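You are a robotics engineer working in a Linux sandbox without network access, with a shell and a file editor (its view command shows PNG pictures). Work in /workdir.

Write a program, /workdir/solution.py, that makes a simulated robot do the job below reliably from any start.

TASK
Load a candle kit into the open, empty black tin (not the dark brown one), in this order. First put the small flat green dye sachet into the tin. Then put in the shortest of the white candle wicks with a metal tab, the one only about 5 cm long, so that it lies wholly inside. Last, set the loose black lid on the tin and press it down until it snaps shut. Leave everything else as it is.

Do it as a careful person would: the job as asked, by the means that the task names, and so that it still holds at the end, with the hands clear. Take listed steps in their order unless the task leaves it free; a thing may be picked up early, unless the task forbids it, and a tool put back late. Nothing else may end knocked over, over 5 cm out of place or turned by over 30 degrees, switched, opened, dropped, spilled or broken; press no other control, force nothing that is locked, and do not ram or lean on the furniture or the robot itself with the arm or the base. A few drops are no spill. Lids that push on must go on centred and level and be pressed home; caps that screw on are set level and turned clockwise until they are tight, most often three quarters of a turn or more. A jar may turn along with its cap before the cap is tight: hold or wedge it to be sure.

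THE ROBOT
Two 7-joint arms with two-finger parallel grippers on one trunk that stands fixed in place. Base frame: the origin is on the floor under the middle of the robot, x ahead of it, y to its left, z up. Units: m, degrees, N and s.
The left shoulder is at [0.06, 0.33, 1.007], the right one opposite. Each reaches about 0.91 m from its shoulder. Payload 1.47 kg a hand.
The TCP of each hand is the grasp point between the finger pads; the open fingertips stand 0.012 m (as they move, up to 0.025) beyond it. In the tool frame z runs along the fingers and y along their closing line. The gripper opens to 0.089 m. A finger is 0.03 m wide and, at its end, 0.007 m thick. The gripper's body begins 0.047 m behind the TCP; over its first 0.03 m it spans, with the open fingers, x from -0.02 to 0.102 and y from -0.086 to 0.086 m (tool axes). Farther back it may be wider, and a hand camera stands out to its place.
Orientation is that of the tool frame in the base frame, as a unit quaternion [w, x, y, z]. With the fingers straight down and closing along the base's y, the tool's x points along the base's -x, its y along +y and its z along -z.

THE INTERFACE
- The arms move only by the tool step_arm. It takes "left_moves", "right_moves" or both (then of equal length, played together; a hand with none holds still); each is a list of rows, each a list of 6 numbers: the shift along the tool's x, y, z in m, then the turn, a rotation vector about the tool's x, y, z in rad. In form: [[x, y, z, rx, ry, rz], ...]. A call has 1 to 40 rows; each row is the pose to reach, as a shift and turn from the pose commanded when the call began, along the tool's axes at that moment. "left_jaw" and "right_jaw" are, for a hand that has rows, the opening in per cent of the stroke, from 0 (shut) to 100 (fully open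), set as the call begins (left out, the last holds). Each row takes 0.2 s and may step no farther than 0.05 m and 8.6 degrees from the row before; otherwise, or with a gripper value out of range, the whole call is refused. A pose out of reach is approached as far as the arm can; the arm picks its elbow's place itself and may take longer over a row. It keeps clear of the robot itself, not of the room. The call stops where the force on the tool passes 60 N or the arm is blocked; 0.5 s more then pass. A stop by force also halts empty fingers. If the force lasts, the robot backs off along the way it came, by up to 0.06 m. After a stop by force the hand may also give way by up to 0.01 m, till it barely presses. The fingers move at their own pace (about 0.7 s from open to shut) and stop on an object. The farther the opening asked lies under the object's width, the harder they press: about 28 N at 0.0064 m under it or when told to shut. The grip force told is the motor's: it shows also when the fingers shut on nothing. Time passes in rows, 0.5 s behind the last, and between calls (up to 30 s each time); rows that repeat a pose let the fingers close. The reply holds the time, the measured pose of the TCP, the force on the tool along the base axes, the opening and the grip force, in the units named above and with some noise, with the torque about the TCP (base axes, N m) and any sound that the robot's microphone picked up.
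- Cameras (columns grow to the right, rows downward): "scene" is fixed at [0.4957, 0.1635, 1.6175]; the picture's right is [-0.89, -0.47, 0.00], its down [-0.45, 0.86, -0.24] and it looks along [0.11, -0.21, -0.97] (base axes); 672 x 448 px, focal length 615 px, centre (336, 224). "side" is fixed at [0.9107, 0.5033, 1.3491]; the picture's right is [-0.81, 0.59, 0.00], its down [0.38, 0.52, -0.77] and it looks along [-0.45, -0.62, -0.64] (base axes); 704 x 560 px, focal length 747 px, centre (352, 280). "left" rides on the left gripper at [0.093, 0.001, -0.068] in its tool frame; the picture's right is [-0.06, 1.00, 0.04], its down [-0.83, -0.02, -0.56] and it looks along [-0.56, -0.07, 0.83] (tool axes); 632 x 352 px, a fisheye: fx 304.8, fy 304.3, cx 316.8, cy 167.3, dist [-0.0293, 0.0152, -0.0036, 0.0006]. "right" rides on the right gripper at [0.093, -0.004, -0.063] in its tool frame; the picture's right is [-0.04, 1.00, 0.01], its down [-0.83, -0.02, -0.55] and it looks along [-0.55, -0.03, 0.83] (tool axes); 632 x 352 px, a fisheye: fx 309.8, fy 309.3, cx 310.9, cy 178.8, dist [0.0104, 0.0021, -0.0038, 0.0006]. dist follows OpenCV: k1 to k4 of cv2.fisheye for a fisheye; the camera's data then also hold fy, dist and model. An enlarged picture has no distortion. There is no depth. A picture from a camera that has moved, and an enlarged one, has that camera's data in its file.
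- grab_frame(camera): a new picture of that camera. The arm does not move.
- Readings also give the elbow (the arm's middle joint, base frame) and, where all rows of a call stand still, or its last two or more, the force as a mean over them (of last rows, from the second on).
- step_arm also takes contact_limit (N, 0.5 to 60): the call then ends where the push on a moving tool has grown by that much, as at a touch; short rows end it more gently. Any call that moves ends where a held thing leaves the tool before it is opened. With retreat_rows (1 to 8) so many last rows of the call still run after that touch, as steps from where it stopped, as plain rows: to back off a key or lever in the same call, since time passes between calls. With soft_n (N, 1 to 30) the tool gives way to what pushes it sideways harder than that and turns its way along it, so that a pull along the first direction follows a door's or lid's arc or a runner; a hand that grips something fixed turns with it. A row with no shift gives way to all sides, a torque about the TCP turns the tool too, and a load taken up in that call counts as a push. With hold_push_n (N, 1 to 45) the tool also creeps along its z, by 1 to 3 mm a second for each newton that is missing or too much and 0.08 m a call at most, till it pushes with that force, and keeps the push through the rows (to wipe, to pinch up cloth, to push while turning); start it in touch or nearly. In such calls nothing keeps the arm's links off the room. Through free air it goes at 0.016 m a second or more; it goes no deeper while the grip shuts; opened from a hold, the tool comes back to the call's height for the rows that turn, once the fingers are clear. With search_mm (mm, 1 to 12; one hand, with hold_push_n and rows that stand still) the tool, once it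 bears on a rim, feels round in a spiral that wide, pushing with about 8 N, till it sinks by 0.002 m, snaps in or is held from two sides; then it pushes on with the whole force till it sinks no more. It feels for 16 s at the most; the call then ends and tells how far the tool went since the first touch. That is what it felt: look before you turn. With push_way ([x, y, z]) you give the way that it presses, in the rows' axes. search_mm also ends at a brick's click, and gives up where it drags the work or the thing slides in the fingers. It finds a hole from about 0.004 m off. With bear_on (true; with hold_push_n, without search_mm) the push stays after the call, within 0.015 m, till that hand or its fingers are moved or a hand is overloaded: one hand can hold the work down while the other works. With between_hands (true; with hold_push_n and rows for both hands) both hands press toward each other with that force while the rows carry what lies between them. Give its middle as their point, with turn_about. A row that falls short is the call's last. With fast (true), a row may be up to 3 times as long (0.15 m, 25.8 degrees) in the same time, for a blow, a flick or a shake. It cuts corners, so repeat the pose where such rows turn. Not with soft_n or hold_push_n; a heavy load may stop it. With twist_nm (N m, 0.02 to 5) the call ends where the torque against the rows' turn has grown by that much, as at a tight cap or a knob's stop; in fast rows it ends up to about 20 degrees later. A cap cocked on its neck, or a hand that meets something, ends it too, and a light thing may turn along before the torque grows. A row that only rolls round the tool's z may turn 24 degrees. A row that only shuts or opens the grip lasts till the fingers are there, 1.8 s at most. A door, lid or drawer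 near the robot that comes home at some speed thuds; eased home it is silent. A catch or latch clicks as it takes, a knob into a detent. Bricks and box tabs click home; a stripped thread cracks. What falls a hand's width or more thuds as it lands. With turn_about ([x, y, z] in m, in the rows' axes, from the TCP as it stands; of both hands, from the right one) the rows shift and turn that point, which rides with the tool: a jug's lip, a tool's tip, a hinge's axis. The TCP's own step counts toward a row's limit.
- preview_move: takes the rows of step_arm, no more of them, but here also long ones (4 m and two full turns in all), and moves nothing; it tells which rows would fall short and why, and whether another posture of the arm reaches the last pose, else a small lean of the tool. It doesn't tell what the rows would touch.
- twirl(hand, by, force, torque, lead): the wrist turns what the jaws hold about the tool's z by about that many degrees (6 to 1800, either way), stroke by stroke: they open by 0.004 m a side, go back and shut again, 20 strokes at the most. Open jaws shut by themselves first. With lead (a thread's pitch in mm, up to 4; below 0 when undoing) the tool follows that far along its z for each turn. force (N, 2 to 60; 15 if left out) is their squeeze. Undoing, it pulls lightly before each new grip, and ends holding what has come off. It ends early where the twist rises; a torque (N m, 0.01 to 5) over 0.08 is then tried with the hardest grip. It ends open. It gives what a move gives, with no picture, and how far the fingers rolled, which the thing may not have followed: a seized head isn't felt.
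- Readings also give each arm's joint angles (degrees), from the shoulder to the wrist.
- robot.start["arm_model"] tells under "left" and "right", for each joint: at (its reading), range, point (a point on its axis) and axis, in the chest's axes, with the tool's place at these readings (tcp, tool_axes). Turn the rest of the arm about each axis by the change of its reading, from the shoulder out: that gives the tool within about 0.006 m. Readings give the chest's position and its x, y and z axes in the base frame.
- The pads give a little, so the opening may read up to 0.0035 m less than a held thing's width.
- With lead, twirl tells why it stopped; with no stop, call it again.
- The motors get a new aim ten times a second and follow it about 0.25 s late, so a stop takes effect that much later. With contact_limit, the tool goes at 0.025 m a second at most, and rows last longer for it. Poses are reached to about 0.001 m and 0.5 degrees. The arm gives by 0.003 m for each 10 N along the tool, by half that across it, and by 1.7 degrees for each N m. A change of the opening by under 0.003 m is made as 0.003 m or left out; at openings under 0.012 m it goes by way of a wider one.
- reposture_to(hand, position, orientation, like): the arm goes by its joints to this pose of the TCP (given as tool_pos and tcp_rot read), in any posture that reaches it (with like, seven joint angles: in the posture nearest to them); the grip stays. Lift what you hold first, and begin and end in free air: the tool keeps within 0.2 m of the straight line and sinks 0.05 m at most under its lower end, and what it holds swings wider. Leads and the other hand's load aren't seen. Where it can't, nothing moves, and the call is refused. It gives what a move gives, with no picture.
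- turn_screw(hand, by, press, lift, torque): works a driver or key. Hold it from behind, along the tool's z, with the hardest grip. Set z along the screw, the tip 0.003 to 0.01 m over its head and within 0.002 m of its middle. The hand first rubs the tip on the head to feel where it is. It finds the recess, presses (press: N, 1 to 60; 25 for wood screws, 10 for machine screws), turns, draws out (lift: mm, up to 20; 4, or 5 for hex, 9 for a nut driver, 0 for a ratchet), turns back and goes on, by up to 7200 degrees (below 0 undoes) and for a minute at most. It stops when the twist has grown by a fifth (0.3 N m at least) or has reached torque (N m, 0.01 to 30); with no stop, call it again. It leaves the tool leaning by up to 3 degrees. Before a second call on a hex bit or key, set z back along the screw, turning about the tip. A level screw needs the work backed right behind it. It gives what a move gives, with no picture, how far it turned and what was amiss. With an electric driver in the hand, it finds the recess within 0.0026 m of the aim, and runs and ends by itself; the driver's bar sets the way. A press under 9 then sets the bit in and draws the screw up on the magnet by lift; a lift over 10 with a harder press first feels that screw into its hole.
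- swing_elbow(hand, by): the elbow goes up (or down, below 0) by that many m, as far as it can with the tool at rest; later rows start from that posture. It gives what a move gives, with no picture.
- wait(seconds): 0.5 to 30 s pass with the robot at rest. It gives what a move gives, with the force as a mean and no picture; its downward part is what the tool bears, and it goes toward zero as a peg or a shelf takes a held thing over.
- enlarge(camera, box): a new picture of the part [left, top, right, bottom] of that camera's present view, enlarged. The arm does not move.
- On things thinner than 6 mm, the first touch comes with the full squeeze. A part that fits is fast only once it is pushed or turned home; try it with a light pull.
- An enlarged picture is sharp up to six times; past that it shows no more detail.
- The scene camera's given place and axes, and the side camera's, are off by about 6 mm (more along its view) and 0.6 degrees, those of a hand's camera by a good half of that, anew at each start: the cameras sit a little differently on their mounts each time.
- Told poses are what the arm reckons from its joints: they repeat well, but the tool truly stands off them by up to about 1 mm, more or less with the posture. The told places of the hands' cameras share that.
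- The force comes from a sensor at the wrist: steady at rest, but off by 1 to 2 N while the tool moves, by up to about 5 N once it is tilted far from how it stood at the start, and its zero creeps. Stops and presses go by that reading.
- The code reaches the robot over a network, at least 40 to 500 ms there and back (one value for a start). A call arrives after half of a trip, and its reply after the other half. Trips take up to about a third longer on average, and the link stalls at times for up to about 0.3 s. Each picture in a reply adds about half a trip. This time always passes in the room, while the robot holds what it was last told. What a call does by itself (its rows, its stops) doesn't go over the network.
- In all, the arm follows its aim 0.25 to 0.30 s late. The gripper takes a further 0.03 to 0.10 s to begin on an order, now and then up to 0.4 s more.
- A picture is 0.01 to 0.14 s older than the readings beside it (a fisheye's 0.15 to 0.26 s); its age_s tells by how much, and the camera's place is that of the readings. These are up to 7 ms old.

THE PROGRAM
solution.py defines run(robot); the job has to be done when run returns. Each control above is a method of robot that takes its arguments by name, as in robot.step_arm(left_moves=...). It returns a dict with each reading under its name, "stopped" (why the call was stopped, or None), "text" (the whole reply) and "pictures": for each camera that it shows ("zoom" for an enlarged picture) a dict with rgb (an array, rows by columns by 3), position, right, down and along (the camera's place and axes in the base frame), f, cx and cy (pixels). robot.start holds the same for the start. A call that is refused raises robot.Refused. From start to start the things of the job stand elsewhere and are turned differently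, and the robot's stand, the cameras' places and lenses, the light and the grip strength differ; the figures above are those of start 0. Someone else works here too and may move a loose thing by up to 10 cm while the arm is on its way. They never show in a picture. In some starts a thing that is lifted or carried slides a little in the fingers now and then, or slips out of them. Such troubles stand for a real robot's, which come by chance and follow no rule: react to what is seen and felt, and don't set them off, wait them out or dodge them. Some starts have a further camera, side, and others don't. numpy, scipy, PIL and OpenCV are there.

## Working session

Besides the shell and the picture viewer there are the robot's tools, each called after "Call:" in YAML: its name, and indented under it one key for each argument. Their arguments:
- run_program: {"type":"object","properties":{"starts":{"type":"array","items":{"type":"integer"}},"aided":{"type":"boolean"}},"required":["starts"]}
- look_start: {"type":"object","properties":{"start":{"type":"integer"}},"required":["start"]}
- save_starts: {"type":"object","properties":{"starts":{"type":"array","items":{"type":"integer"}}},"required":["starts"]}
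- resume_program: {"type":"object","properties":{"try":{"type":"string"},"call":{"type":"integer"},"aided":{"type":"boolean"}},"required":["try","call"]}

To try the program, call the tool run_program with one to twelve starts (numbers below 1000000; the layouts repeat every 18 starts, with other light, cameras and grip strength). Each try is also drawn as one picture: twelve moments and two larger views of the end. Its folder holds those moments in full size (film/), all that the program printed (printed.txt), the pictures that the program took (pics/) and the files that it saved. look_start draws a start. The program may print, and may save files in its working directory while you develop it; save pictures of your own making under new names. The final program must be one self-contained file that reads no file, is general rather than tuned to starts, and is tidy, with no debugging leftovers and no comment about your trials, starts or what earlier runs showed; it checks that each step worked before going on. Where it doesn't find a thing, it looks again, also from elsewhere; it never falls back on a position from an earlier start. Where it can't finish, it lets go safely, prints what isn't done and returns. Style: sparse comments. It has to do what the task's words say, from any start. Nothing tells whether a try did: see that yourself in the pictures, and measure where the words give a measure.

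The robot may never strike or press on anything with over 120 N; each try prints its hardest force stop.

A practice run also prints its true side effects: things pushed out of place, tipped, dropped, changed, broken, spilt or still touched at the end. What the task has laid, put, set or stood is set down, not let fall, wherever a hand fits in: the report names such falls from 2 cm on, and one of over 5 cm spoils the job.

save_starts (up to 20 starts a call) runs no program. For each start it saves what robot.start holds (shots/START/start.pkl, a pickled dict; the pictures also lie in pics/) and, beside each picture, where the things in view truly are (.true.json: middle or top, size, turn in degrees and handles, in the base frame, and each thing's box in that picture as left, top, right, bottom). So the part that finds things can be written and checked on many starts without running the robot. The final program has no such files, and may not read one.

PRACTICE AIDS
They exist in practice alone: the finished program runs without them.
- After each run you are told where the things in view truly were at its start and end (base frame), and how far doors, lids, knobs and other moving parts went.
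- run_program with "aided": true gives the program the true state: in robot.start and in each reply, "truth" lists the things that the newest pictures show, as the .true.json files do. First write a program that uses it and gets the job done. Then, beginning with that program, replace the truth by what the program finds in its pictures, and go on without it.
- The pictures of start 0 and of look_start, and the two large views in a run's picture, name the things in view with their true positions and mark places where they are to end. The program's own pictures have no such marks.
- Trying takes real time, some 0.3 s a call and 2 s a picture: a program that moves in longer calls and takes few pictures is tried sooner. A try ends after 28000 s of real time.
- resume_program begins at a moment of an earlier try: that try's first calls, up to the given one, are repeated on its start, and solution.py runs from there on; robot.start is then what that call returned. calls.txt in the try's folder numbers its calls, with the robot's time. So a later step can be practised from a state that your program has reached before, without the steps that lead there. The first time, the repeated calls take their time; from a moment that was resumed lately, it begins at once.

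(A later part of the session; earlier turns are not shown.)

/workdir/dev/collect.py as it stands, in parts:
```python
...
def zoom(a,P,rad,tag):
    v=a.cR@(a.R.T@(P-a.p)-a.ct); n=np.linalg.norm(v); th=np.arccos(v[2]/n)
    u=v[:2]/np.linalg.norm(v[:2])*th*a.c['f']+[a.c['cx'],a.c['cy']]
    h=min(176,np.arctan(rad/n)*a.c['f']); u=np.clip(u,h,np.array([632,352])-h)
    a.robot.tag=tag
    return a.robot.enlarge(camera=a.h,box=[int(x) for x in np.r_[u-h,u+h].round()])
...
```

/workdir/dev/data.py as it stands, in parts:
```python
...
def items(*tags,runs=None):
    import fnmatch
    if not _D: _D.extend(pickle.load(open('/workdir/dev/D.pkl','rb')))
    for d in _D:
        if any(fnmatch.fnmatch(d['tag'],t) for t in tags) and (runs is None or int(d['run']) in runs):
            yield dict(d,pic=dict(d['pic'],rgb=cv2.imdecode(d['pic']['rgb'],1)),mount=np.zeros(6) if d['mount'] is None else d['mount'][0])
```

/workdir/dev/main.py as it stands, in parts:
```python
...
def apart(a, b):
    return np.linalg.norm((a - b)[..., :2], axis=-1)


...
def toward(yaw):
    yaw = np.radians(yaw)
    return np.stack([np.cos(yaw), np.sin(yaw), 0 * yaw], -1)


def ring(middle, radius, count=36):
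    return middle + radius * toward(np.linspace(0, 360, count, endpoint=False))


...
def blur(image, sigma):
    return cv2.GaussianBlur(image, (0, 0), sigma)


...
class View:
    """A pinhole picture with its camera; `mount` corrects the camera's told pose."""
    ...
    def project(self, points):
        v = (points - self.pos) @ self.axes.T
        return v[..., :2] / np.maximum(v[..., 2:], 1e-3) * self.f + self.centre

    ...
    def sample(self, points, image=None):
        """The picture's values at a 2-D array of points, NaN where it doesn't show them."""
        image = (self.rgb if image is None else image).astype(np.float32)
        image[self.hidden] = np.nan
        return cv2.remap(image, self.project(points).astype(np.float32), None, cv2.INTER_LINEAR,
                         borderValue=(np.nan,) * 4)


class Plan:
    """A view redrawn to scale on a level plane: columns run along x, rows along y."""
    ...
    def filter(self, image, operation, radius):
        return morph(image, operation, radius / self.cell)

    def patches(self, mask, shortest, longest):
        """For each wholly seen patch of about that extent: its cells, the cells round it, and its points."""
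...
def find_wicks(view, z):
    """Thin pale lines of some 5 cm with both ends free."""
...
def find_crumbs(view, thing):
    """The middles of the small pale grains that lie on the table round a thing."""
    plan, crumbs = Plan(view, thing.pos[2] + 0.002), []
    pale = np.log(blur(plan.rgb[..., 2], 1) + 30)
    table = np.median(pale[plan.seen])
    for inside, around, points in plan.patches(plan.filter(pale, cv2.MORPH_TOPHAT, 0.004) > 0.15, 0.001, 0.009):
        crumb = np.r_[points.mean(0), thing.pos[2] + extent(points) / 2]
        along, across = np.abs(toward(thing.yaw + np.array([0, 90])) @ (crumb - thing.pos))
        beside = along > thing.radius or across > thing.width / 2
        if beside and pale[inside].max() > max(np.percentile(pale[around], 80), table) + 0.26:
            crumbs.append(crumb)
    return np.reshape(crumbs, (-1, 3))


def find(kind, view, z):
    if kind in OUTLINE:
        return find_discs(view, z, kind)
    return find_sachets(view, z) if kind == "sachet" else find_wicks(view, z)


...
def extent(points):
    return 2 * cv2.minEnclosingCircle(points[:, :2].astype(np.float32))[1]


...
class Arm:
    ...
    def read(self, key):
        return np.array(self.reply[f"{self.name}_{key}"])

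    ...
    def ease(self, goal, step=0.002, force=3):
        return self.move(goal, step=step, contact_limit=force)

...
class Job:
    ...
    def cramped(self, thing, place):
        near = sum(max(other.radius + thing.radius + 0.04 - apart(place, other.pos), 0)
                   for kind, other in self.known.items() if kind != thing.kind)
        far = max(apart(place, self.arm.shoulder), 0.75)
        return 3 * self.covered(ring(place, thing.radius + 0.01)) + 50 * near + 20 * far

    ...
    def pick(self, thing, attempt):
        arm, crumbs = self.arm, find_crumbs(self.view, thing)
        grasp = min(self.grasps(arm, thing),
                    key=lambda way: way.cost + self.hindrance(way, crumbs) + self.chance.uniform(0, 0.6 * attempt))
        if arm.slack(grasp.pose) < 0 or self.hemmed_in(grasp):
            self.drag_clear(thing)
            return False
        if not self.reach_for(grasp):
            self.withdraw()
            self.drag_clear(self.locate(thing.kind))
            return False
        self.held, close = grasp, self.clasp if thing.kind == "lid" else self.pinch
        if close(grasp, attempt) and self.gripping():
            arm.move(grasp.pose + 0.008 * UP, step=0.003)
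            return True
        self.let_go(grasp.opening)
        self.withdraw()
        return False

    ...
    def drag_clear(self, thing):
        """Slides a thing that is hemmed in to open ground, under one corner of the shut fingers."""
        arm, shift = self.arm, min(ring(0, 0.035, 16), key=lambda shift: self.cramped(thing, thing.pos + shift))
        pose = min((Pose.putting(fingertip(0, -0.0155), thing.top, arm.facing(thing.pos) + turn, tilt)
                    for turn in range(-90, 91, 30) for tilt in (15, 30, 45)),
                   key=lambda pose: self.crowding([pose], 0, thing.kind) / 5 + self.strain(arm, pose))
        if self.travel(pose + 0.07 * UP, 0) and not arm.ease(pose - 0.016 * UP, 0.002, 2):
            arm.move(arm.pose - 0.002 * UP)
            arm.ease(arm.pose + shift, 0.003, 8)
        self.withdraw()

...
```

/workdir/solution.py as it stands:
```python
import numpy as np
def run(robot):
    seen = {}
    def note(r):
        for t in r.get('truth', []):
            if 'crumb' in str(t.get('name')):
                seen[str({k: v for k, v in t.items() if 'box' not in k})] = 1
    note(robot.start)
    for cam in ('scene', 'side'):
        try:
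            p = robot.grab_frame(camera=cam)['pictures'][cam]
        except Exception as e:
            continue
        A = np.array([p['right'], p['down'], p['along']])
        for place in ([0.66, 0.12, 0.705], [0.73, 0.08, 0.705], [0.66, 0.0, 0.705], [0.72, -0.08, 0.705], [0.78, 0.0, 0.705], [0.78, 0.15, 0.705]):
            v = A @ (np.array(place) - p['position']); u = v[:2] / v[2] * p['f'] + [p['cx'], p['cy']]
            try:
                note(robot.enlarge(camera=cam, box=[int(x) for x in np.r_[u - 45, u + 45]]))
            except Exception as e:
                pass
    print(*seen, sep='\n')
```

View /tmp/a.png

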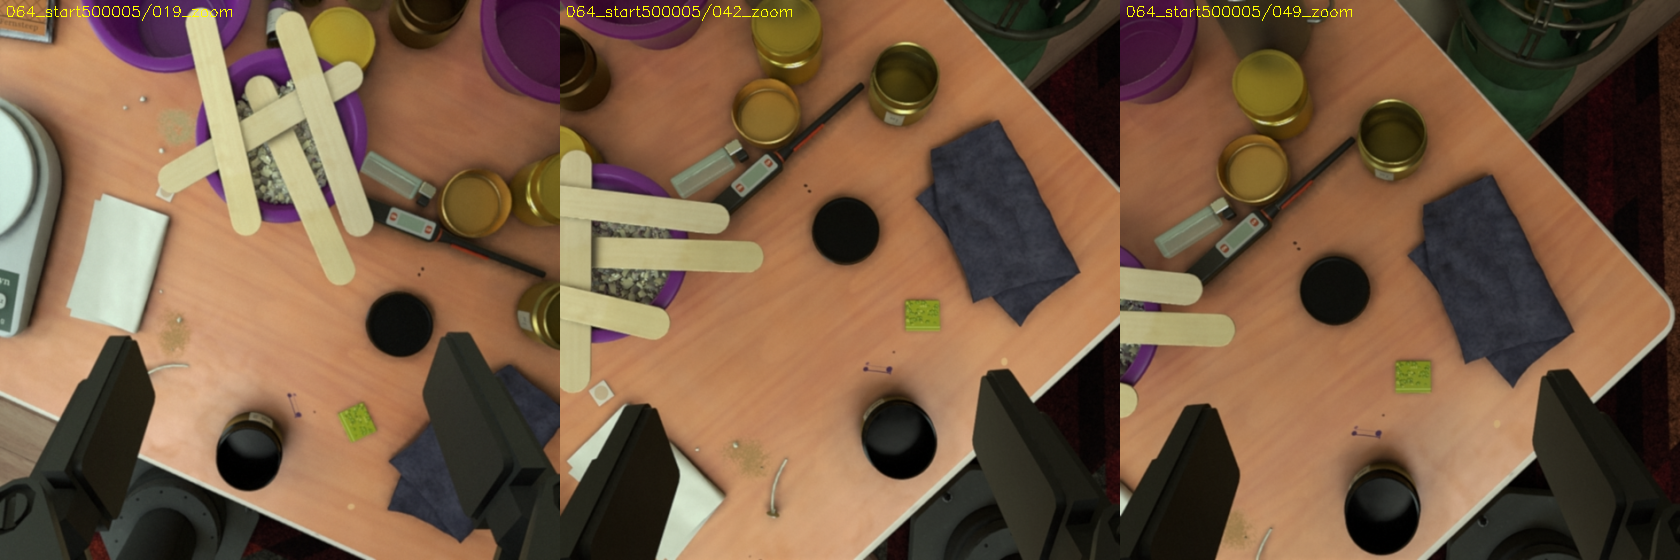

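Call:
resume_program:
  try: "064_start500005"
  call: 115
  aided: true

```text
start 500005: the program ran to its end; ended at 262 s after 14 calls; force stops 0; side effects: wax crumb was pushed out of place; wick is still touched; picture: runs/066_start500005/film.png
truly, at the start (base frame, m): green dye sachet middle [0.685, -0.086, 0.706], turned 53.0 degrees; black tin middle [0.618, 0.0, 0.722], turned 108.0 degrees; very short tabbed candle wick middle [0.644, 0.109, 0.708], turned -51.0 degrees; scale unit key middle [0.639, 0.28, 0.726], slid to -0.0 (shut 0.0, open 0.001); scale tare key middle [0.635, 0.299, 0.726], slid to -0.0 (shut 0.0, open 0.001); scale power key middle [0.631, 0.317, 0.726], slid to -0.0 (shut 0.0, open 0.001); white paper serviette middle [0.717, 0.2, 0.707], its own corners [[0.648, 0.221, 0.705], [0.655, 0.228, 0.706], [0.774, 0.245, 0.706], [0.765, 0.249, 0.706]], 53% lying open; dark blue rag middle [0.714, -0.198, 0.712], its own corners [[0.622, -0.151, 0.707], [0.665, -0.13, 0.708], [0.806, -0.191, 0.707], [0.777, -0.15, 0.707]], 55% lying open; white kitchen scale middle [0.701, 0.348, 0.722], turned -78.0 degrees
truly, at the end (base frame, m): green dye sachet middle [0.712, -0.012, 0.71], turned 62.0 degrees; black tin middle [0.71, -0.012, 0.722], turned 108.0 degrees; very short tabbed candle wick middle [0.708, -0.015, 0.762], turned -37.0 degrees; black tin lid middle [0.792, -0.076, 0.71], turned -52.0 degrees; wax crumb middle [0.713, 0.149, 0.706], turned -147.0 degrees; wooden craft stick middle [0.864, 0.074, 0.761], turned -129.0 degrees; thermometer power key middle [0.881, -0.02, 0.718], slid to -0.0 (shut 0.0, open 0.001); probe thermometer middle [0.887, -0.072, 0.711], turned 91.0 degrees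; thermometer unit key middle [0.885, -0.055, 0.718], slid to -0.0 (shut 0.0, open 0.001); dark blue rag middle [0.714, -0.198, 0.712], its own corners [[0.622, -0.151, 0.707], [0.665, -0.13, 0.708], [0.806, -0.191, 0.707], [0.777, -0.15, 0.707]], 55% lying open; lighter button middle [0.908, -0.04, 0.71], slid to -0.0 (shut 0.0, open 0.004); white paper serviette middle [0.717, 0.2, 0.707], its own corners [[0.648, 0.221, 0.705], [0.655, 0.228, 0.706], [0.774, 0.245, 0.706], [0.765, 0.249, 0.706]], 53% lying open; purple wax bowl middle [0.889, 0.104, 0.733], turned -17.0 degrees; wooden craft stick middle [0.911, 0.074, 0.764], turned -133.0 degrees; wooden craft stick middle [0.886, 0.122, 0.762], turned 147.0 degrees; teal gas lighter middle [0.916, -0.009, 0.71], turned -93.0 degrees
truly, parts that move: scale unit key slides from 0 (shut) to 1 (open) mm: -0 at the start, -0 to -0 on the way, -0 at the end; scale tare key slides from 0 (shut) to 1 (open) mm: -0 at the start, -0 to -0 on the way, -0 at the end; scale power key slides from 0 (shut) to 1 (open) mm: -0 at the start, -0 to -0 on the way, -0 at the end; thermometer power key slides from 0 (shut) to 1 (open) mm: -0 at the start, -0 to -0 on the way, -0 at the end; thermometer unit key slides from 0 (shut) to 1 (open) mm: -0 at the start, -0 to -0 on the way, -0 at the end; lighter button slides from 0 (shut) to 4 (open) mm: -0 at the start, -0 to -0 on the way, -0 at the end
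{'name': 'wax crumb', 'centre': [0.664, 0.114, 0.705], 'size': [0.002, 0.002, 0.002], 'yaw': -150.0, 'tilt': 105, 'foot_top_z': [0.704, 0.707]}
{'name': 'wax crumb', 'centre': [0.695, 0.12, 0.706], 'size': [0.005, 0.004, 0.003], 'yaw': 19.0, 'tilt': 0, 'foot_top_z': [0.705, 0.707]}
{'name': 'wax crumb', 'centre': [0.713, 0.149, 0.706], 'size': [0.003, 0.003, 0.002], 'yaw': -147.0, 'tilt': 0, 'foot_top_z': [0.705, 0.706]}
```

```bash
cd /workdir; cat > /tmp/c.py <<'E'
import sys,json,cv2,numpy as np
sys.path.insert(0,'dev')
from main import *
def load(f):
    p=json.load(open(f[:-4]+'.json')); p={k:(np.array(v) if isinstance(v,list) else v) for k,v in p.items()}
    p['rgb']=cv2.imread(f)[...,::-1].copy(); return p
p=load('runs/064_start500005/pics/127_zoom.png'); print({k:v for k,v in p.items() if k!='rgb'})
v=View(p); w=find_wicks(v,0.7045)[0]; print(w)
cr=find_crumbs(v,w); print(cr)
im=p['rgb'][...,::-1].copy()
c=v.project(w.pos).astype(int)
big=cv2.resize(im[c[1]-160:c[1]+80,c[0]-160:c[0]+80],None,fx=3,fy=3,interpolation=cv2.INTER_CUBIC)
for q,col in [(x,(0,255,0)) for x in cr]+[(np.array([0.665,0.114,0.706]),(255,0,0))]:
    u=(v.project(q)-c+160)*3; cv2.circle(big,tuple(u.astype(int).tolist()),30,col,1)
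cv2.imwrite('/tmp/a.png',big)
E
python /tmp/c.py
```

```text
{'position': array([0.6463, 0.1121, 0.9349]), 'right': array([-0.4294, -0.9021,  0.0422]), 'down': array([-0.903 ,  0.4296, -0.0035]), 'along': array([-0.015 , -0.0395, -0.9991]), 'f': 805.6, 'cx': 353.3, 'cy': 309.4, 'age_s': 0.174}
Thing(kind='wick', pos=array([0.64606954, 0.11115396, 0.7045    ]), size=np.float64(0.04394767979967744), score=np.float64(9.413655276440704), yaw=np.float64(128.95361527197127), width=0.0, slope=0.0)
[[0.69429634 0.12123537 0.70716318]
 [0.71123125 0.14985781 0.70601509]]
```

View /tmp/a.png

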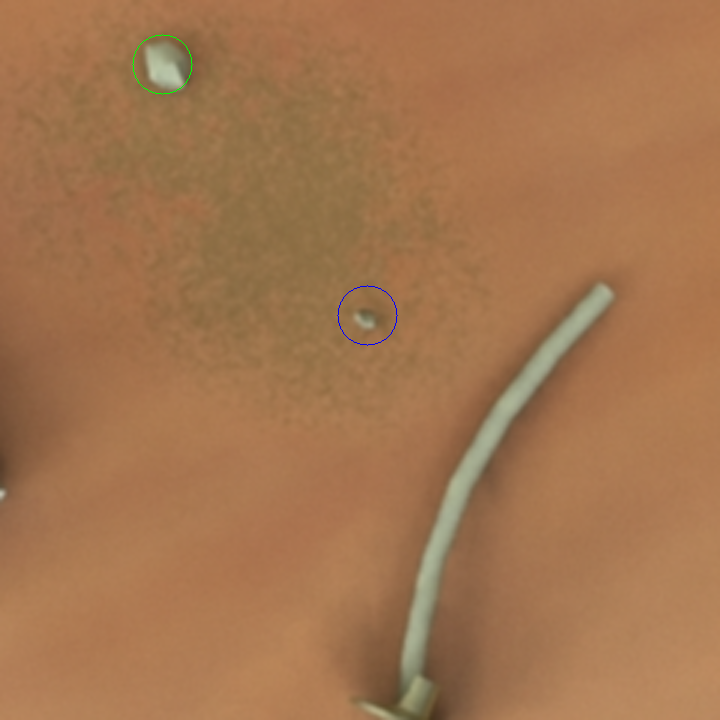

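```bash
cd /workdir; cp dev/main.py solution.py; nproc; ls runs | sed 's/_start.*//' | uniq -c | awk '$1>5' | tr '\n' ' '; cat > dev/crumbs.py <<'E'
import sys,json,cv2,numpy as np,glob,pickle,os
sys.path.insert(0,'dev')
from main import *
from multiprocessing import Pool
def load(f):
    p=json.load(open(f[:-4]+'.json')); p={k:(np.array(v) if isinstance(v,list) else v) for k,v in p.items()}
    p['rgb']=cv2.imread(f)[...,::-1].copy(); return p
def one(f):
    cv2.setNumThreads(1)
    j=json.load(open(f[:-4]+'.json'))
    if j['along'][2]>-0.9 or not 700<j['f']<1000: return None
    p=load(f); v=View(p); z=p['position'][2]-0.23
    th=[t for k in ('wick','sachet') for t in find(k,v,z) if np.linalg.norm(v.project(t.pos)-316)<110]
    if not th: return None
    t=th[0]
    if np.nanmedian(v.sample(ring(t.pos,0.027)[None]).max(2))<45: return None
    return f,t
if __name__=='__main__':
    fs=[f for r in ('025','031','041','049','057','062','063','064') for f in sorted(glob.glob(f'runs/{r}_*/pics/*zoom.png'))]
    with Pool(os.cpu_count()) as P: R=[r for r in P.map(one,fs,8) if r]
    print(len(fs),len(R)); pickle.dump(R,open('dev/closeups.pkl','wb'))
E
time OMP_NUM_THREADS=1 python dev/crumbs.py
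```

```text
2
      8 014       8 015       6 017      10 025      10 027      11 031      12 038      12 041      12 049      12 057      12 063      12 064 2280 334
real	3m9.914s
user	5m58.739s
sys	0m10.628s
```

```bash
cd /workdir; cat > dev/crumbs2.py <<'E'
import sys; sys.path.insert(0,'dev')
from crumbs import *
def cands(a):
    f,thing=a
    cv2.setNumThreads(1)
    view=View(load(f)); out=[]
    plan = Plan(view, thing.pos[2] + 0.002)
    pale = np.log(blur(plan.rgb[..., 2], 1) + 30)
    grey = pale - np.log(blur(plan.rgb[..., 0], 1) + 30)
    table = np.median(pale[plan.seen])
    old=find_crumbs(view,thing)
    for inside, around, points in plan.patches(plan.filter(pale, cv2.MORPH_TOPHAT, 0.004) > 0.1, 0.0008, 0.009):
        crumb = np.r_[points.mean(0), thing.pos[2] + extent(points) / 2]
        along, across = np.abs(toward(thing.yaw + np.array([0, 90])) @ (crumb - thing.pos))
        if (along > thing.radius or across > thing.width / 2) and apart(crumb,thing.pos)<0.06:
            r,c=np.mean(inside,1).astype(int)
            crop=cv2.getRectSubPix(plan.rgb.astype(np.uint8),(40,40),(int(c),int(r)))[...,::-1]
            out.append(dict(f=f,kind=thing.kind,pos=crumb,d=apart(crumb,thing.pos),loc=pale[inside].max()-np.percentile(pale[around],80),
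              tab=pale[inside].max()-table, grey=grey[inside].max()-np.percentile(grey[around],80),ext=extent(points),old=bool(len(old) and apart(old,crumb).min()<0.003),crop=crop))
    return out
if __name__=='__main__':
    R=pickle.load(open('dev/closeups.pkl','rb'))
    with Pool(2) as P: C=sum(P.map(cands,R,8),[])
    pickle.dump(C,open('/tmp/cands.pkl','wb'))
    print(len(C),sum(c['old'] for c in C))
    S=sorted([c for c in C if not c['old'] and c['loc']>0.08],key=lambda c:-c['loc'])
    print(len(S))
    ims=[]
    for c in S[:160]:
        m=cv2.resize(c['crop'],(90,90),interpolation=cv2.INTER_CUBIC)
        cv2.putText(m,f"{c['loc']*100:.0f} {c['tab']*100:.0f} {c['grey']*100:.0f}",(1,10),0,0.38,(0,255,255),1); ims.append(m)
    ims+=[np.zeros_like(ims[0])]*(-len(ims)%16)
    cv2.imwrite('/tmp/a.png',np.vstack([np.hstack(ims[i:i+16]) for i in range(0,len(ims),16)]))
E
time OMP_NUM_THREADS=1 python dev/crumbs2.py
```

```text
3838 238
167
real	0m39.511s
user	1m13.004s
sys	0m3.694s
```

View /tmp/a.png

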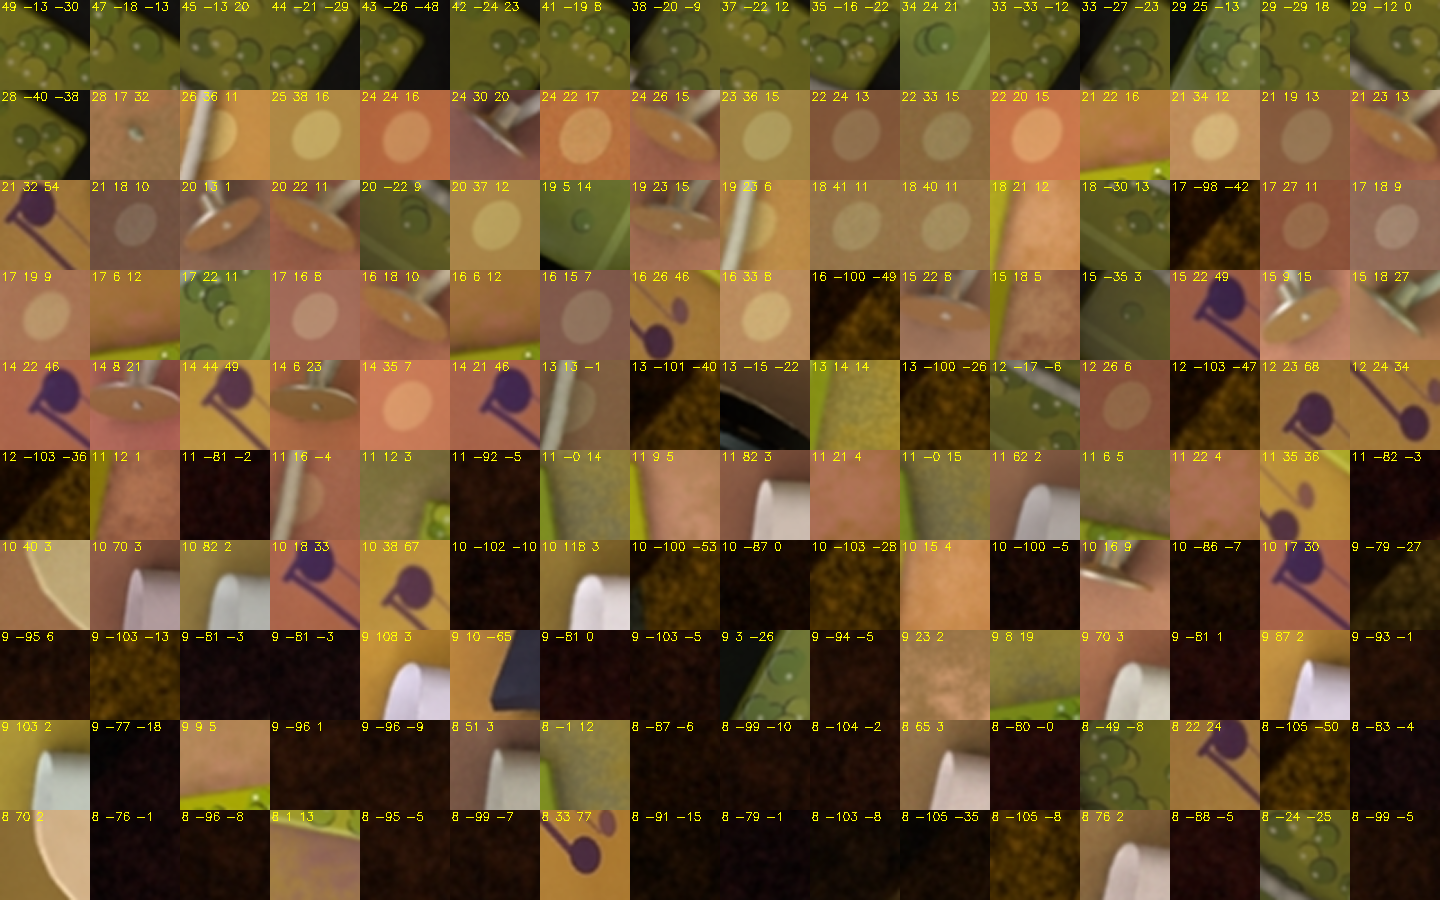

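```bash
cd /workdir; cat > /tmp/d.py <<'E'
import sys; sys.path.insert(0,'dev')
from crumbs import *
C=pickle.load(open('/tmp/cands.pkl','rb')); R=pickle.load(open('dev/closeups.pkl','rb'))
lay=lambda f:int(f.split('start')[1].split('/')[0])%18
ims=[]
for f,t in R:
    if lay(f)==1 and t.kind=='wick':
        cs=[c for c in C if c['f']==f and apart(c['pos'],np.array([0.665,0.114,0]))<0.008]
        print(f[5:20],np.round(t.pos,3),[(round(float(c['loc']),2),round(float(c['tab']),2),round(float(c['grey']),2),c['old']) for c in cs if c['loc']>0.05])
        v=View(load(f)); u=v.project(np.r_[0.665,0.114,t.pos[2]]); ims.append(cv2.getRectSubPix(v.rgb,(90,90),tuple(u.tolist()))[...,::-1])
ims+=[np.zeros_like(ims[0])]*(-len(ims)%16)
for c in sorted([c for c in C if c['old'] and c['loc']>0.15],key=lambda c:c['loc'])[:96]:
    m=cv2.resize(c['crop'],(90,90),interpolation=cv2.INTER_CUBIC)
    cv2.putText(m,f"{c['loc']*100:.0f} {c['tab']*100:.0f} {c['grey']*100:.0f}",(1,10),0,0.38,(0,255,255),1); ims.append(m)
ims+=[np.zeros_like(ims[0])]*(-len(ims)%16)
cv2.imwrite('/tmp/a.png',np.vstack([np.hstack(ims[i:i+16]) for i in range(0,len(ims),16)]))
E
python /tmp/d.py
```

```text
041_start109/pi [0.644 0.113 0.706] [(0.46, 0.37, 0.35, True)]
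041_start109/pi [0.644 0.113 0.706] [(0.52, 0.51, 0.4, True)]
049_start127/pi [0.648 0.109 0.706] [(0.72, 0.65, 0.63, True)]
063_start145/pi [0.651 0.112 0.704] [(0.43, 0.47, 0.39, True)]
063_start145/pi [0.65  0.111 0.704] [(0.55, 0.7, 0.44, True)]
064_start500005 [0.646 0.111 0.705] [(0.28, 0.17, 0.32, False)]
064_start500005 [0.647 0.112 0.704] [(0.34, 0.34, 0.35, True)]
```

View /tmp/a.png

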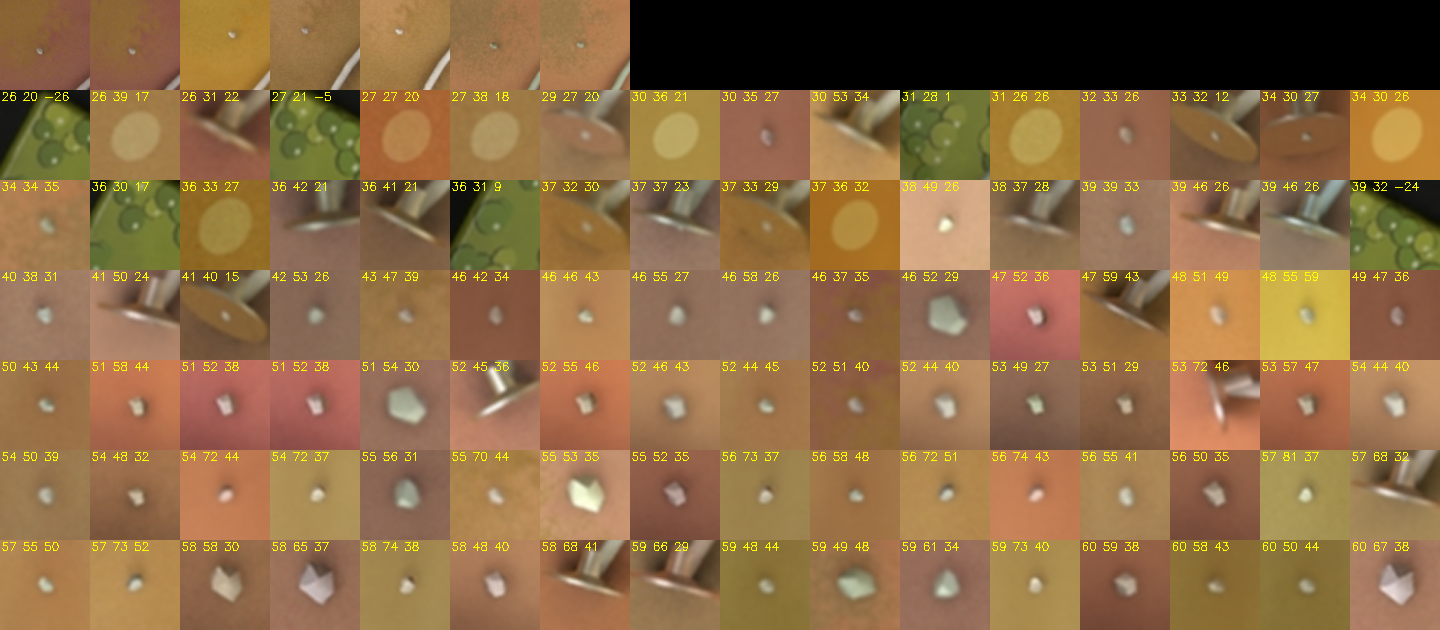

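```bash
cd /workdir; python - <<'E'
s=open('dev/main.py').read()
old="""        if beside and pale[inside].max() > max(np.percentile(pale[around], 80), table) + 0.26:
"""
new="""        if beside and pale[inside].max() > max(np.percentile(pale[around], 80) + 0.1 + 25 * extent(points), table):
"""
assert old in s; s=s.replace(old,new)
old="""cv2.MORPH_TOPHAT, 0.004) > 0.15, 0.001, 0.009)"""
new="""cv2.MORPH_TOPHAT, 0.004) > 0.12, 0.0008, 0.009)"""
assert old in s; s=s.replace(old,new)
old="""        arm, shift = self.arm, min(ring(0, 0.035, 16), key=lambda shift: self.cramped(thing, thing.pos + shift))
"""
new="""        arm, crumbs = self.arm, find_crumbs(self.view, thing)
        place = min(ring(thing.pos, 0.035, 16),
                    key=lambda place: self.cramped(thing, place) + np.sum(apart(crumbs, place) < thing.radius + 0.012))
"""
assert old in s; s=s.replace(old,new)
old="arm.ease(arm.pose + shift, 0.003, 8)"
new="arm.ease(arm.pose + (place - thing.pos), 0.003, 8)"
assert old in s; s=s.replace(old,new)
open('dev/main.py','w').write(s)
E
awk 'length>120' dev/main.py | wc -l
cat > /tmp/e.py <<'E'
import sys; sys.path.insert(0,'dev')
from crumbs import *
import main_062
def one(a):
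    f,t=a; cv2.setNumThreads(1); v=View(load(f))
    if apart(t.pos,v.pos)>1: return []
    n,o=find_crumbs(v,t),main_062.find_crumbs(v,t)
    n=n[apart(n,t.pos)<0.05]; o=o[apart(o,t.pos)<0.05]; out=[]
    for tag,A,B in (('new',n,o),('lost',o,n)):
        for c in A:
            if not len(B) or apart(B,c).min()>0.003:
                m=cv2.resize(cv2.getRectSubPix(v.rgb,(45,45),tuple(v.project(c).tolist()))[...,::-1],(90,90),interpolation=cv2.INTER_CUBIC)
                cv2.putText(m,f"{tag} {t.kind[0]} {apart(c,t.pos)*1000:.0f}",(1,10),0,0.38,(0,255,255),1); out.append((tag,m))
    return out
if __name__=='__main__':
    R=pickle.load(open('dev/closeups.pkl','rb'))
    with Pool(2) as P: C=sum(P.map(one,R,8),[])
    ims=[m for _,m in sorted(C,key=lambda c:c[0])]; print(len(ims))
    ims+=[np.zeros_like(ims[0])]*(-len(ims)%16)
    cv2.imwrite('/tmp/a.png',np.vstack([np.hstack(ims[i:i+16]) for i in range(0,len(ims),16)]))
E
OMP_NUM_THREADS=1 python /tmp/e.py
```

```text
0
26
```

View /tmp/a.png

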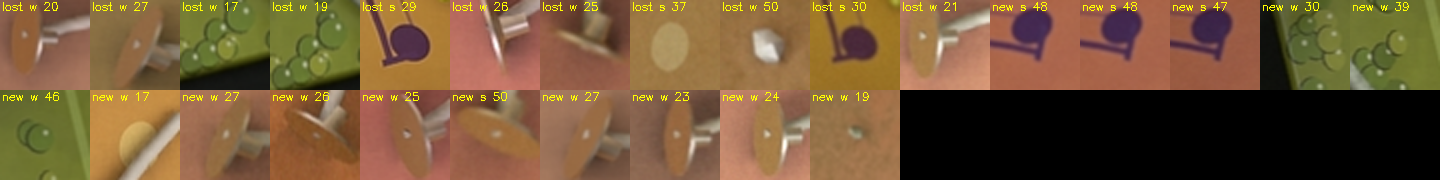

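```bash
cd /workdir; cat > /tmp/f.py <<'E'
import sys; sys.path.insert(0,'dev')
from crumbs import *
import main_062
R=pickle.load(open('dev/closeups.pkl','rb'))
for f,t in R:
    if t.kind=='wick':
        v=View(load(f)); o=main_062.find_crumbs(v,t); d=apart(o,t.pos)
        if np.any((d>0.0494)&(d<0.05)): print(f,np.round(d*1000,1),np.round(apart(find_crumbs(v,t),t.pos)*1000,1))
E
python /tmp/f.py; cp dev/main.py solution.py; cp dev/main.py dev/main_067.py
```

```text
runs/025_start70/pics/092_zoom.png [49.5] [49.5]
runs/025_start70/pics/096_zoom.png [49.4] [49.4]
runs/031_start87/pics/061_zoom.png [49.5] [ 49.5  84.7  91.9  89.5  96.5 102.4  92.5  94.   84.4  80.4  88.3  89.7
  93.4 104.3 105.8  99.7 101.4  90.3  83.8  95.2 103.3  88.8]
runs/041_start106/pics/102_zoom.png [49.4 91.1] [49.4 91. ]
runs/063_start142/pics/101_zoom.png [49.7 91.9] [49.7 91.9]
runs/063_start142/pics/104_zoom.png [49.6] [49.6]
runs/063_start145/pics/166_zoom.png [19.1 50.  77. ] [19.2 50.  77. ]
runs/064_start500002/pics/101_zoom.png [49.5 91.4] [49.5 91.4]
runs/064_start500002/pics/104_zoom.png [49.7 91.6] [49.7 91.6]
runs/064_start500005/pics/130_zoom.png [19.1 49.4 76. ] [19.1 49.5 76. ]
```

Call:
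run_program:
  starts: [500005,145]

```text
start 500005: the program ran to its end; ended at 315 s after 147 calls; force stops 0; side effects: none; picture: runs/067_start500005/film.png
truly, at the start (base frame, m): green dye sachet middle [0.685, -0.086, 0.706], turned 53.0 degrees; black tin middle [0.618, 0.0, 0.722], turned 108.0 degrees; very short tabbed candle wick middle [0.644, 0.109, 0.708], turned -51.0 degrees; scale unit key middle [0.639, 0.28, 0.726], slid to -0.0 (shut 0.0, open 0.001); scale tare key middle [0.635, 0.299, 0.726], slid to -0.0 (shut 0.0, open 0.001); scale power key middle [0.631, 0.317, 0.726], slid to -0.0 (shut 0.0, open 0.001); white paper serviette middle [0.717, 0.2, 0.707], its own corners [[0.648, 0.221, 0.705], [0.655, 0.228, 0.706], [0.774, 0.245, 0.706], [0.765, 0.249, 0.706]], 53% lying open; dark blue rag middle [0.714, -0.198, 0.712], its own corners [[0.622, -0.151, 0.707], [0.665, -0.13, 0.708], [0.806, -0.191, 0.707], [0.777, -0.15, 0.707]], 55% lying open; white kitchen scale middle [0.701, 0.348, 0.722], turned -78.0 degrees
truly, at the end (base frame, m): green dye sachet middle [0.618, 0.0, 0.71], turned 61.0 degrees; black tin middle [0.618, 0.001, 0.722], turned 110.0 degrees; very short tabbed candle wick middle [0.62, -0.004, 0.713], turned -32.0 degrees; scale power key middle [0.631, 0.317, 0.726], slid to -0.0 (shut 0.0, open 0.001); scale tare key middle [0.635, 0.299, 0.726], slid to -0.0 (shut 0.0, open 0.001); scale unit key middle [0.639, 0.28, 0.726], slid to -0.0 (shut 0.0, open 0.001); white kitchen scale middle [0.701, 0.348, 0.722], turned -78.0 degrees
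truly, parts that move: scale unit key slides from 0 (shut) to 1 (open) mm: -0 at the start, -0 to -0 on the way, -0 at the end; scale tare key slides from 0 (shut) to 1 (open) mm: -0 at the start, -0 to -0 on the way, -0 at the end; scale power key slides from 0 (shut) to 1 (open) mm: -0 at the start, -0 to -0 on the way, -0 at the end; thermometer power key slides from 0 (shut) to 1 (open) mm: -0 at the start, -0 to -0 on the way, -0 at the end; thermometer unit key slides from 0 (shut) to 1 (open) mm: -0 at the start, -0 to -0 on the way, -0 at the end; lighter button slides from 0 (shut) to 4 (open) mm: -0 at the start, -0 to -0 on the way, -0 at the end
The sachet and the wick are in the tin, and its lid has snapped shut.

start 145: the program ran to its end; ended at 293 s after 146 calls; force stops 0; side effects: none; picture: runs/067_start145/film.png
truly, at the start (base frame, m): green dye sachet middle [0.685, -0.086, 0.706], turned 53.0 degrees; black tin middle [0.618, 0.0, 0.722], turned 108.0 degrees; very short tabbed candle wick middle [0.644, 0.109, 0.708], turned -51.0 degrees; scale unit key middle [0.639, 0.28, 0.726], slid to -0.0 (shut 0.0, open 0.001); scale tare key middle [0.635, 0.299, 0.726], slid to -0.0 (shut 0.0, open 0.001); scale power key middle [0.631, 0.317, 0.726], slid to -0.0 (shut 0.0, open 0.001); white paper serviette middle [0.717, 0.2, 0.707], its own corners [[0.648, 0.221, 0.705], [0.655, 0.228, 0.706], [0.774, 0.245, 0.706], [0.765, 0.249, 0.706]], 53% lying open; white kitchen scale middle [0.701, 0.348, 0.722], turned -78.0 degrees; dark blue rag middle [0.714, -0.198, 0.712], its own corners [[0.622, -0.151, 0.707], [0.665, -0.13, 0.708], [0.806, -0.191, 0.707], [0.777, -0.15, 0.707]], 55% lying open; wick sticker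 middle [0.805, 0.189, 0.705], turned -90.0 degrees
truly, at the end (base frame, m): green dye sachet middle [0.617, 0.004, 0.71], turned 59.0 degrees; black tin middle [0.618, 0.003, 0.722], turned 107.0 degrees; very short tabbed candle wick middle [0.616, 0.0, 0.713], turned -44.0 degrees; scale power key middle [0.631, 0.317, 0.726], slid to -0.0 (shut 0.0, open 0.001); scale tare key middle [0.635, 0.299, 0.726], slid to -0.0 (shut 0.0, open 0.001); scale unit key middle [0.639, 0.28, 0.726], slid to -0.0 (shut 0.0, open 0.001); white kitchen scale middle [0.701, 0.348, 0.722], turned -78.0 degrees; crumpled tissue middle [0.666, 0.608, 0.717]
truly, parts that move: scale unit key slides from 0 (shut) to 1 (open) mm: -0 at the start, -0 to -0 on the way, -0 at the end; scale tare key slides from 0 (shut) to 1 (open) mm: -0 at the start, -0 to -0 on the way, -0 at the end; scale power key slides from 0 (shut) to 1 (open) mm: -0 at the start, -0 to -0 on the way, -0 at the end; thermometer power key slides from 0 (shut) to 1 (open) mm: -0 at the start, -0 to -0 on the way, -0 at the end; thermometer unit key slides from 0 (shut) to 1 (open) mm: -0 at the start, -0 to -0 on the way, -0 at the end; lighter button slides from 0 (shut) to 4 (open) mm: -0 at the start, -0 to -0 on the way, -0 at the end
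The sachet and the wick are in the tin, and its lid has snapped shut.
```

```bash
cd /workdir; cat > solution.py <<'E'
def run(robot):
    s = robot.start
    print(s['left_tool_pos'], s['left_force'], s['left_gripper_width'])
E
```

```text
(no output)
```

Call:
resume_program:
  try: "064_start500005"
  call: 54
  aided: true

```text
start 500005: the program ran to its end; ended at 114 s after 0 calls; force stops 0; side effects: none; picture: runs/068_start500005/film.png
truly, at the start (base frame, m): green dye sachet middle [0.685, -0.086, 0.706], turned 53.0 degrees; black tin middle [0.618, 0.0, 0.722], turned 108.0 degrees; very short tabbed candle wick middle [0.644, 0.109, 0.708], turned -51.0 degrees; scale unit key middle [0.639, 0.28, 0.726], slid to -0.0 (shut 0.0, open 0.001); scale tare key middle [0.635, 0.299, 0.726], slid to -0.0 (shut 0.0, open 0.001); scale power key middle [0.631, 0.317, 0.726], slid to -0.0 (shut 0.0, open 0.001); white paper serviette middle [0.717, 0.2, 0.707], its own corners [[0.648, 0.221, 0.705], [0.655, 0.228, 0.706], [0.774, 0.245, 0.706], [0.765, 0.249, 0.706]], 53% lying open; dark blue rag middle [0.714, -0.198, 0.712], its own corners [[0.622, -0.151, 0.707], [0.665, -0.13, 0.708], [0.806, -0.191, 0.707], [0.777, -0.15, 0.707]], 55% lying open; white kitchen scale middle [0.701, 0.348, 0.722], turned -78.0 degrees
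truly, at the end (base frame, m): green dye sachet middle [0.685, -0.086, 0.706], turned 53.0 degrees; black tin middle [0.618, 0.0, 0.722], turned 108.0 degrees; very short tabbed candle wick middle [0.644, 0.109, 0.708], turned -51.0 degrees; black tin lid middle [0.792, -0.076, 0.71], turned -52.0 degrees; dark blue rag middle [0.714, -0.198, 0.712], its own corners [[0.622, -0.151, 0.707], [0.665, -0.13, 0.708], [0.806, -0.191, 0.707], [0.777, -0.15, 0.707]], 55% lying open; thermometer power key middle [0.881, -0.02, 0.718], slid to -0.0 (shut 0.0, open 0.001); thermometer unit key middle [0.885, -0.055, 0.718], slid to -0.0 (shut 0.0, open 0.001); wooden craft stick middle [0.864, 0.074, 0.761], turned -129.0 degrees; probe thermometer middle [0.887, -0.072, 0.711], turned 91.0 degrees; probe sheath middle [0.892, -0.129, 0.711], turned 96.0 degrees; waxy gold tin middle [0.869, -0.202, 0.724], turned -60.0 degrees; lighter button middle [0.908, -0.04, 0.71], slid to -0.0 (shut 0.0, open 0.004); white paper serviette middle [0.717, 0.2, 0.707], its own corners [[0.648, 0.221, 0.705], [0.655, 0.228, 0.706], [0.774, 0.245, 0.706], [0.765, 0.249, 0.706]], 53% lying open; teal gas lighter middle [0.916, -0.009, 0.71], turned -93.0 degrees; wooden craft stick middle [0.911, 0.074, 0.764], turned -133.0 degrees; copper tin lid middle [0.927, -0.084, 0.712], turned -87.0 degrees
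truly, parts that move: scale unit key slides from 0 (shut) to 1 (open) mm: -0 at the start, -0 to -0 on the way, -0 at the end; scale tare key slides from 0 (shut) to 1 (open) mm: -0 at the start, -0 to -0 on the way, -0 at the end; scale power key slides from 0 (shut) to 1 (open) mm: -0 at the start, -0 to -0 on the way, -0 at the end; thermometer power key slides from 0 (shut) to 1 (open) mm: -0 at the start, -0 to -0 on the way, -0 at the end; thermometer unit key slides from 0 (shut) to 1 (open) mm: -0 at the start, -0 to -0 on the way, -0 at the end; lighter button slides from 0 (shut) to 4 (open) mm: -0 at the start, -0 to -0 on the way, -0 at the end
[0.65, -0.0602, 0.8257] [-0.3, -0.1, 0.1] 0.0413
```

Call:
resume_program:
  try: "064_start500005"
  call: 55
  aided: true

```text
start 500005: the program ran to its end; ended at 119 s after 0 calls; force stops 0; side effects: none; picture: runs/069_start500005/film.png
truly, at the start (base frame, m): green dye sachet middle [0.685, -0.086, 0.706], turned 53.0 degrees; black tin middle [0.618, 0.0, 0.722], turned 108.0 degrees; very short tabbed candle wick middle [0.644, 0.109, 0.708], turned -51.0 degrees; scale unit key middle [0.639, 0.28, 0.726], slid to -0.0 (shut 0.0, open 0.001); scale tare key middle [0.635, 0.299, 0.726], slid to -0.0 (shut 0.0, open 0.001); scale power key middle [0.631, 0.317, 0.726], slid to -0.0 (shut 0.0, open 0.001); white paper serviette middle [0.717, 0.2, 0.707], its own corners [[0.648, 0.221, 0.705], [0.655, 0.228, 0.706], [0.774, 0.245, 0.706], [0.765, 0.249, 0.706]], 53% lying open; dark blue rag middle [0.714, -0.198, 0.712], its own corners [[0.622, -0.151, 0.707], [0.665, -0.13, 0.708], [0.806, -0.191, 0.707], [0.777, -0.15, 0.707]], 55% lying open; white kitchen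 scale middle [0.701, 0.348, 0.722], turned -78.0 degrees
truly, at the end (base frame, m): green dye sachet middle [0.685, -0.086, 0.706], turned 53.0 degrees; black tin middle [0.71, -0.012, 0.722], turned 108.0 degrees; very short tabbed candle wick middle [0.644, 0.109, 0.708], turned -51.0 degrees; black tin lid middle [0.792, -0.076, 0.71], turned -52.0 degrees; dark blue rag middle [0.714, -0.198, 0.712], its own corners [[0.622, -0.151, 0.707], [0.665, -0.13, 0.708], [0.806, -0.191, 0.707], [0.777, -0.15, 0.707]], 55% lying open; thermometer unit key middle [0.885, -0.055, 0.718], slid to -0.0 (shut 0.0, open 0.001); probe thermometer middle [0.887, -0.072, 0.711], turned 91.0 degrees; thermometer power key middle [0.881, -0.02, 0.718], slid to -0.0 (shut 0.0, open 0.001); probe sheath middle [0.892, -0.129, 0.711], turned 96.0 degrees; waxy gold tin middle [0.869, -0.202, 0.724], turned -60.0 degrees; lighter button middle [0.908, -0.04, 0.71], slid to -0.0 (shut 0.0, open 0.004); wooden craft stick middle [0.864, 0.074, 0.761], turned -129.0 degrees; copper tin lid middle [0.927, -0.084, 0.712], turned -87.0 degrees; teal gas lighter middle [0.916, -0.009, 0.71], turned -93.0 degrees; wooden craft stick middle [0.911, 0.074, 0.764], turned -133.0 degrees; purple wax bowl middle [0.889, 0.104, 0.733], turned -17.0 degrees
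truly, parts that move: scale unit key slides from 0 (shut) to 1 (open) mm: -0 at the start, -0 to -0 on the way, -0 at the end; scale tare key slides from 0 (shut) to 1 (open) mm: -0 at the start, -0 to -0 on the way, -0 at the end; scale power key slides from 0 (shut) to 1 (open) mm: -0 at the start, -0 to -0 on the way, -0 at the end; thermometer power key slides from 0 (shut) to 1 (open) mm: -0 at the start, -0 to -0 on the way, -0 at the end; thermometer unit key slides from 0 (shut) to 1 (open) mm: -0 at the start, -0 to -0 on the way, -0 at the end; lighter button slides from 0 (shut) to 4 (open) mm: -0 at the start, -0 to -0 on the way, -0 at the end
[0.6836, -0.0863, 0.7442] [-0.4, 0.1, 0.7] 0.0413
```

```bash
cd /workdir; cp dev/main.py solution.py
```

```text
(no output)
```

```bash
cd /workdir; cmp dev/main.py solution.py && cmp dev/main_067.py solution.py && echo "solution.py = main_067"; wc -l solution.py; diff dev/main_062.py solution.py; grep -n "open(\|pickle\|truth\|imwrite\|print(" solution.py; python -m pyflakes solution.py 2>&1 | head; ls runs | tail -3
```

```text
solution.py = main_067
1182 solution.py
435c435
<     for inside, around, points in plan.patches(plan.filter(pale, cv2.MORPH_TOPHAT, 0.004) > 0.15, 0.001, 0.009):
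---
>     for inside, around, points in plan.patches(plan.filter(pale, cv2.MORPH_TOPHAT, 0.004) > 0.12, 0.0008, 0.009):
439c439
<         if beside and pale[inside].max() > max(np.percentile(pale[around], 80), table) + 0.26:
---
>         if beside and pale[inside].max() > max(np.percentile(pale[around], 80) + 0.1 + 25 * extent(points), table):
893c893,895
<         arm, shift = self.arm, min(ring(0, 0.035, 16), key=lambda shift: self.cramped(thing, thing.pos + shift))
---
>         arm, crumbs = self.arm, find_crumbs(self.view, thing)
>         place = min(ring(thing.pos, 0.035, 16),
>                     key=lambda place: self.cramped(thing, place) + np.sum(apart(crumbs, place) < thing.radius + 0.012))
899c901
<             arm.ease(arm.pose + shift, 0.003, 8)
---
>             arm.ease(arm.pose + (place - thing.pos), 0.003, 8)
1178:            print(f"Stopped: {trouble}. Not done: {'; '.join(name for name, _ in steps[done:-1] or steps[-1:])}.")
1182:    print("The sachet and the wick are in the tin, and its lid has snapped shut.")
python3.13: No module named pyflakes
067_start500005
068_start500005
069_start500005
```

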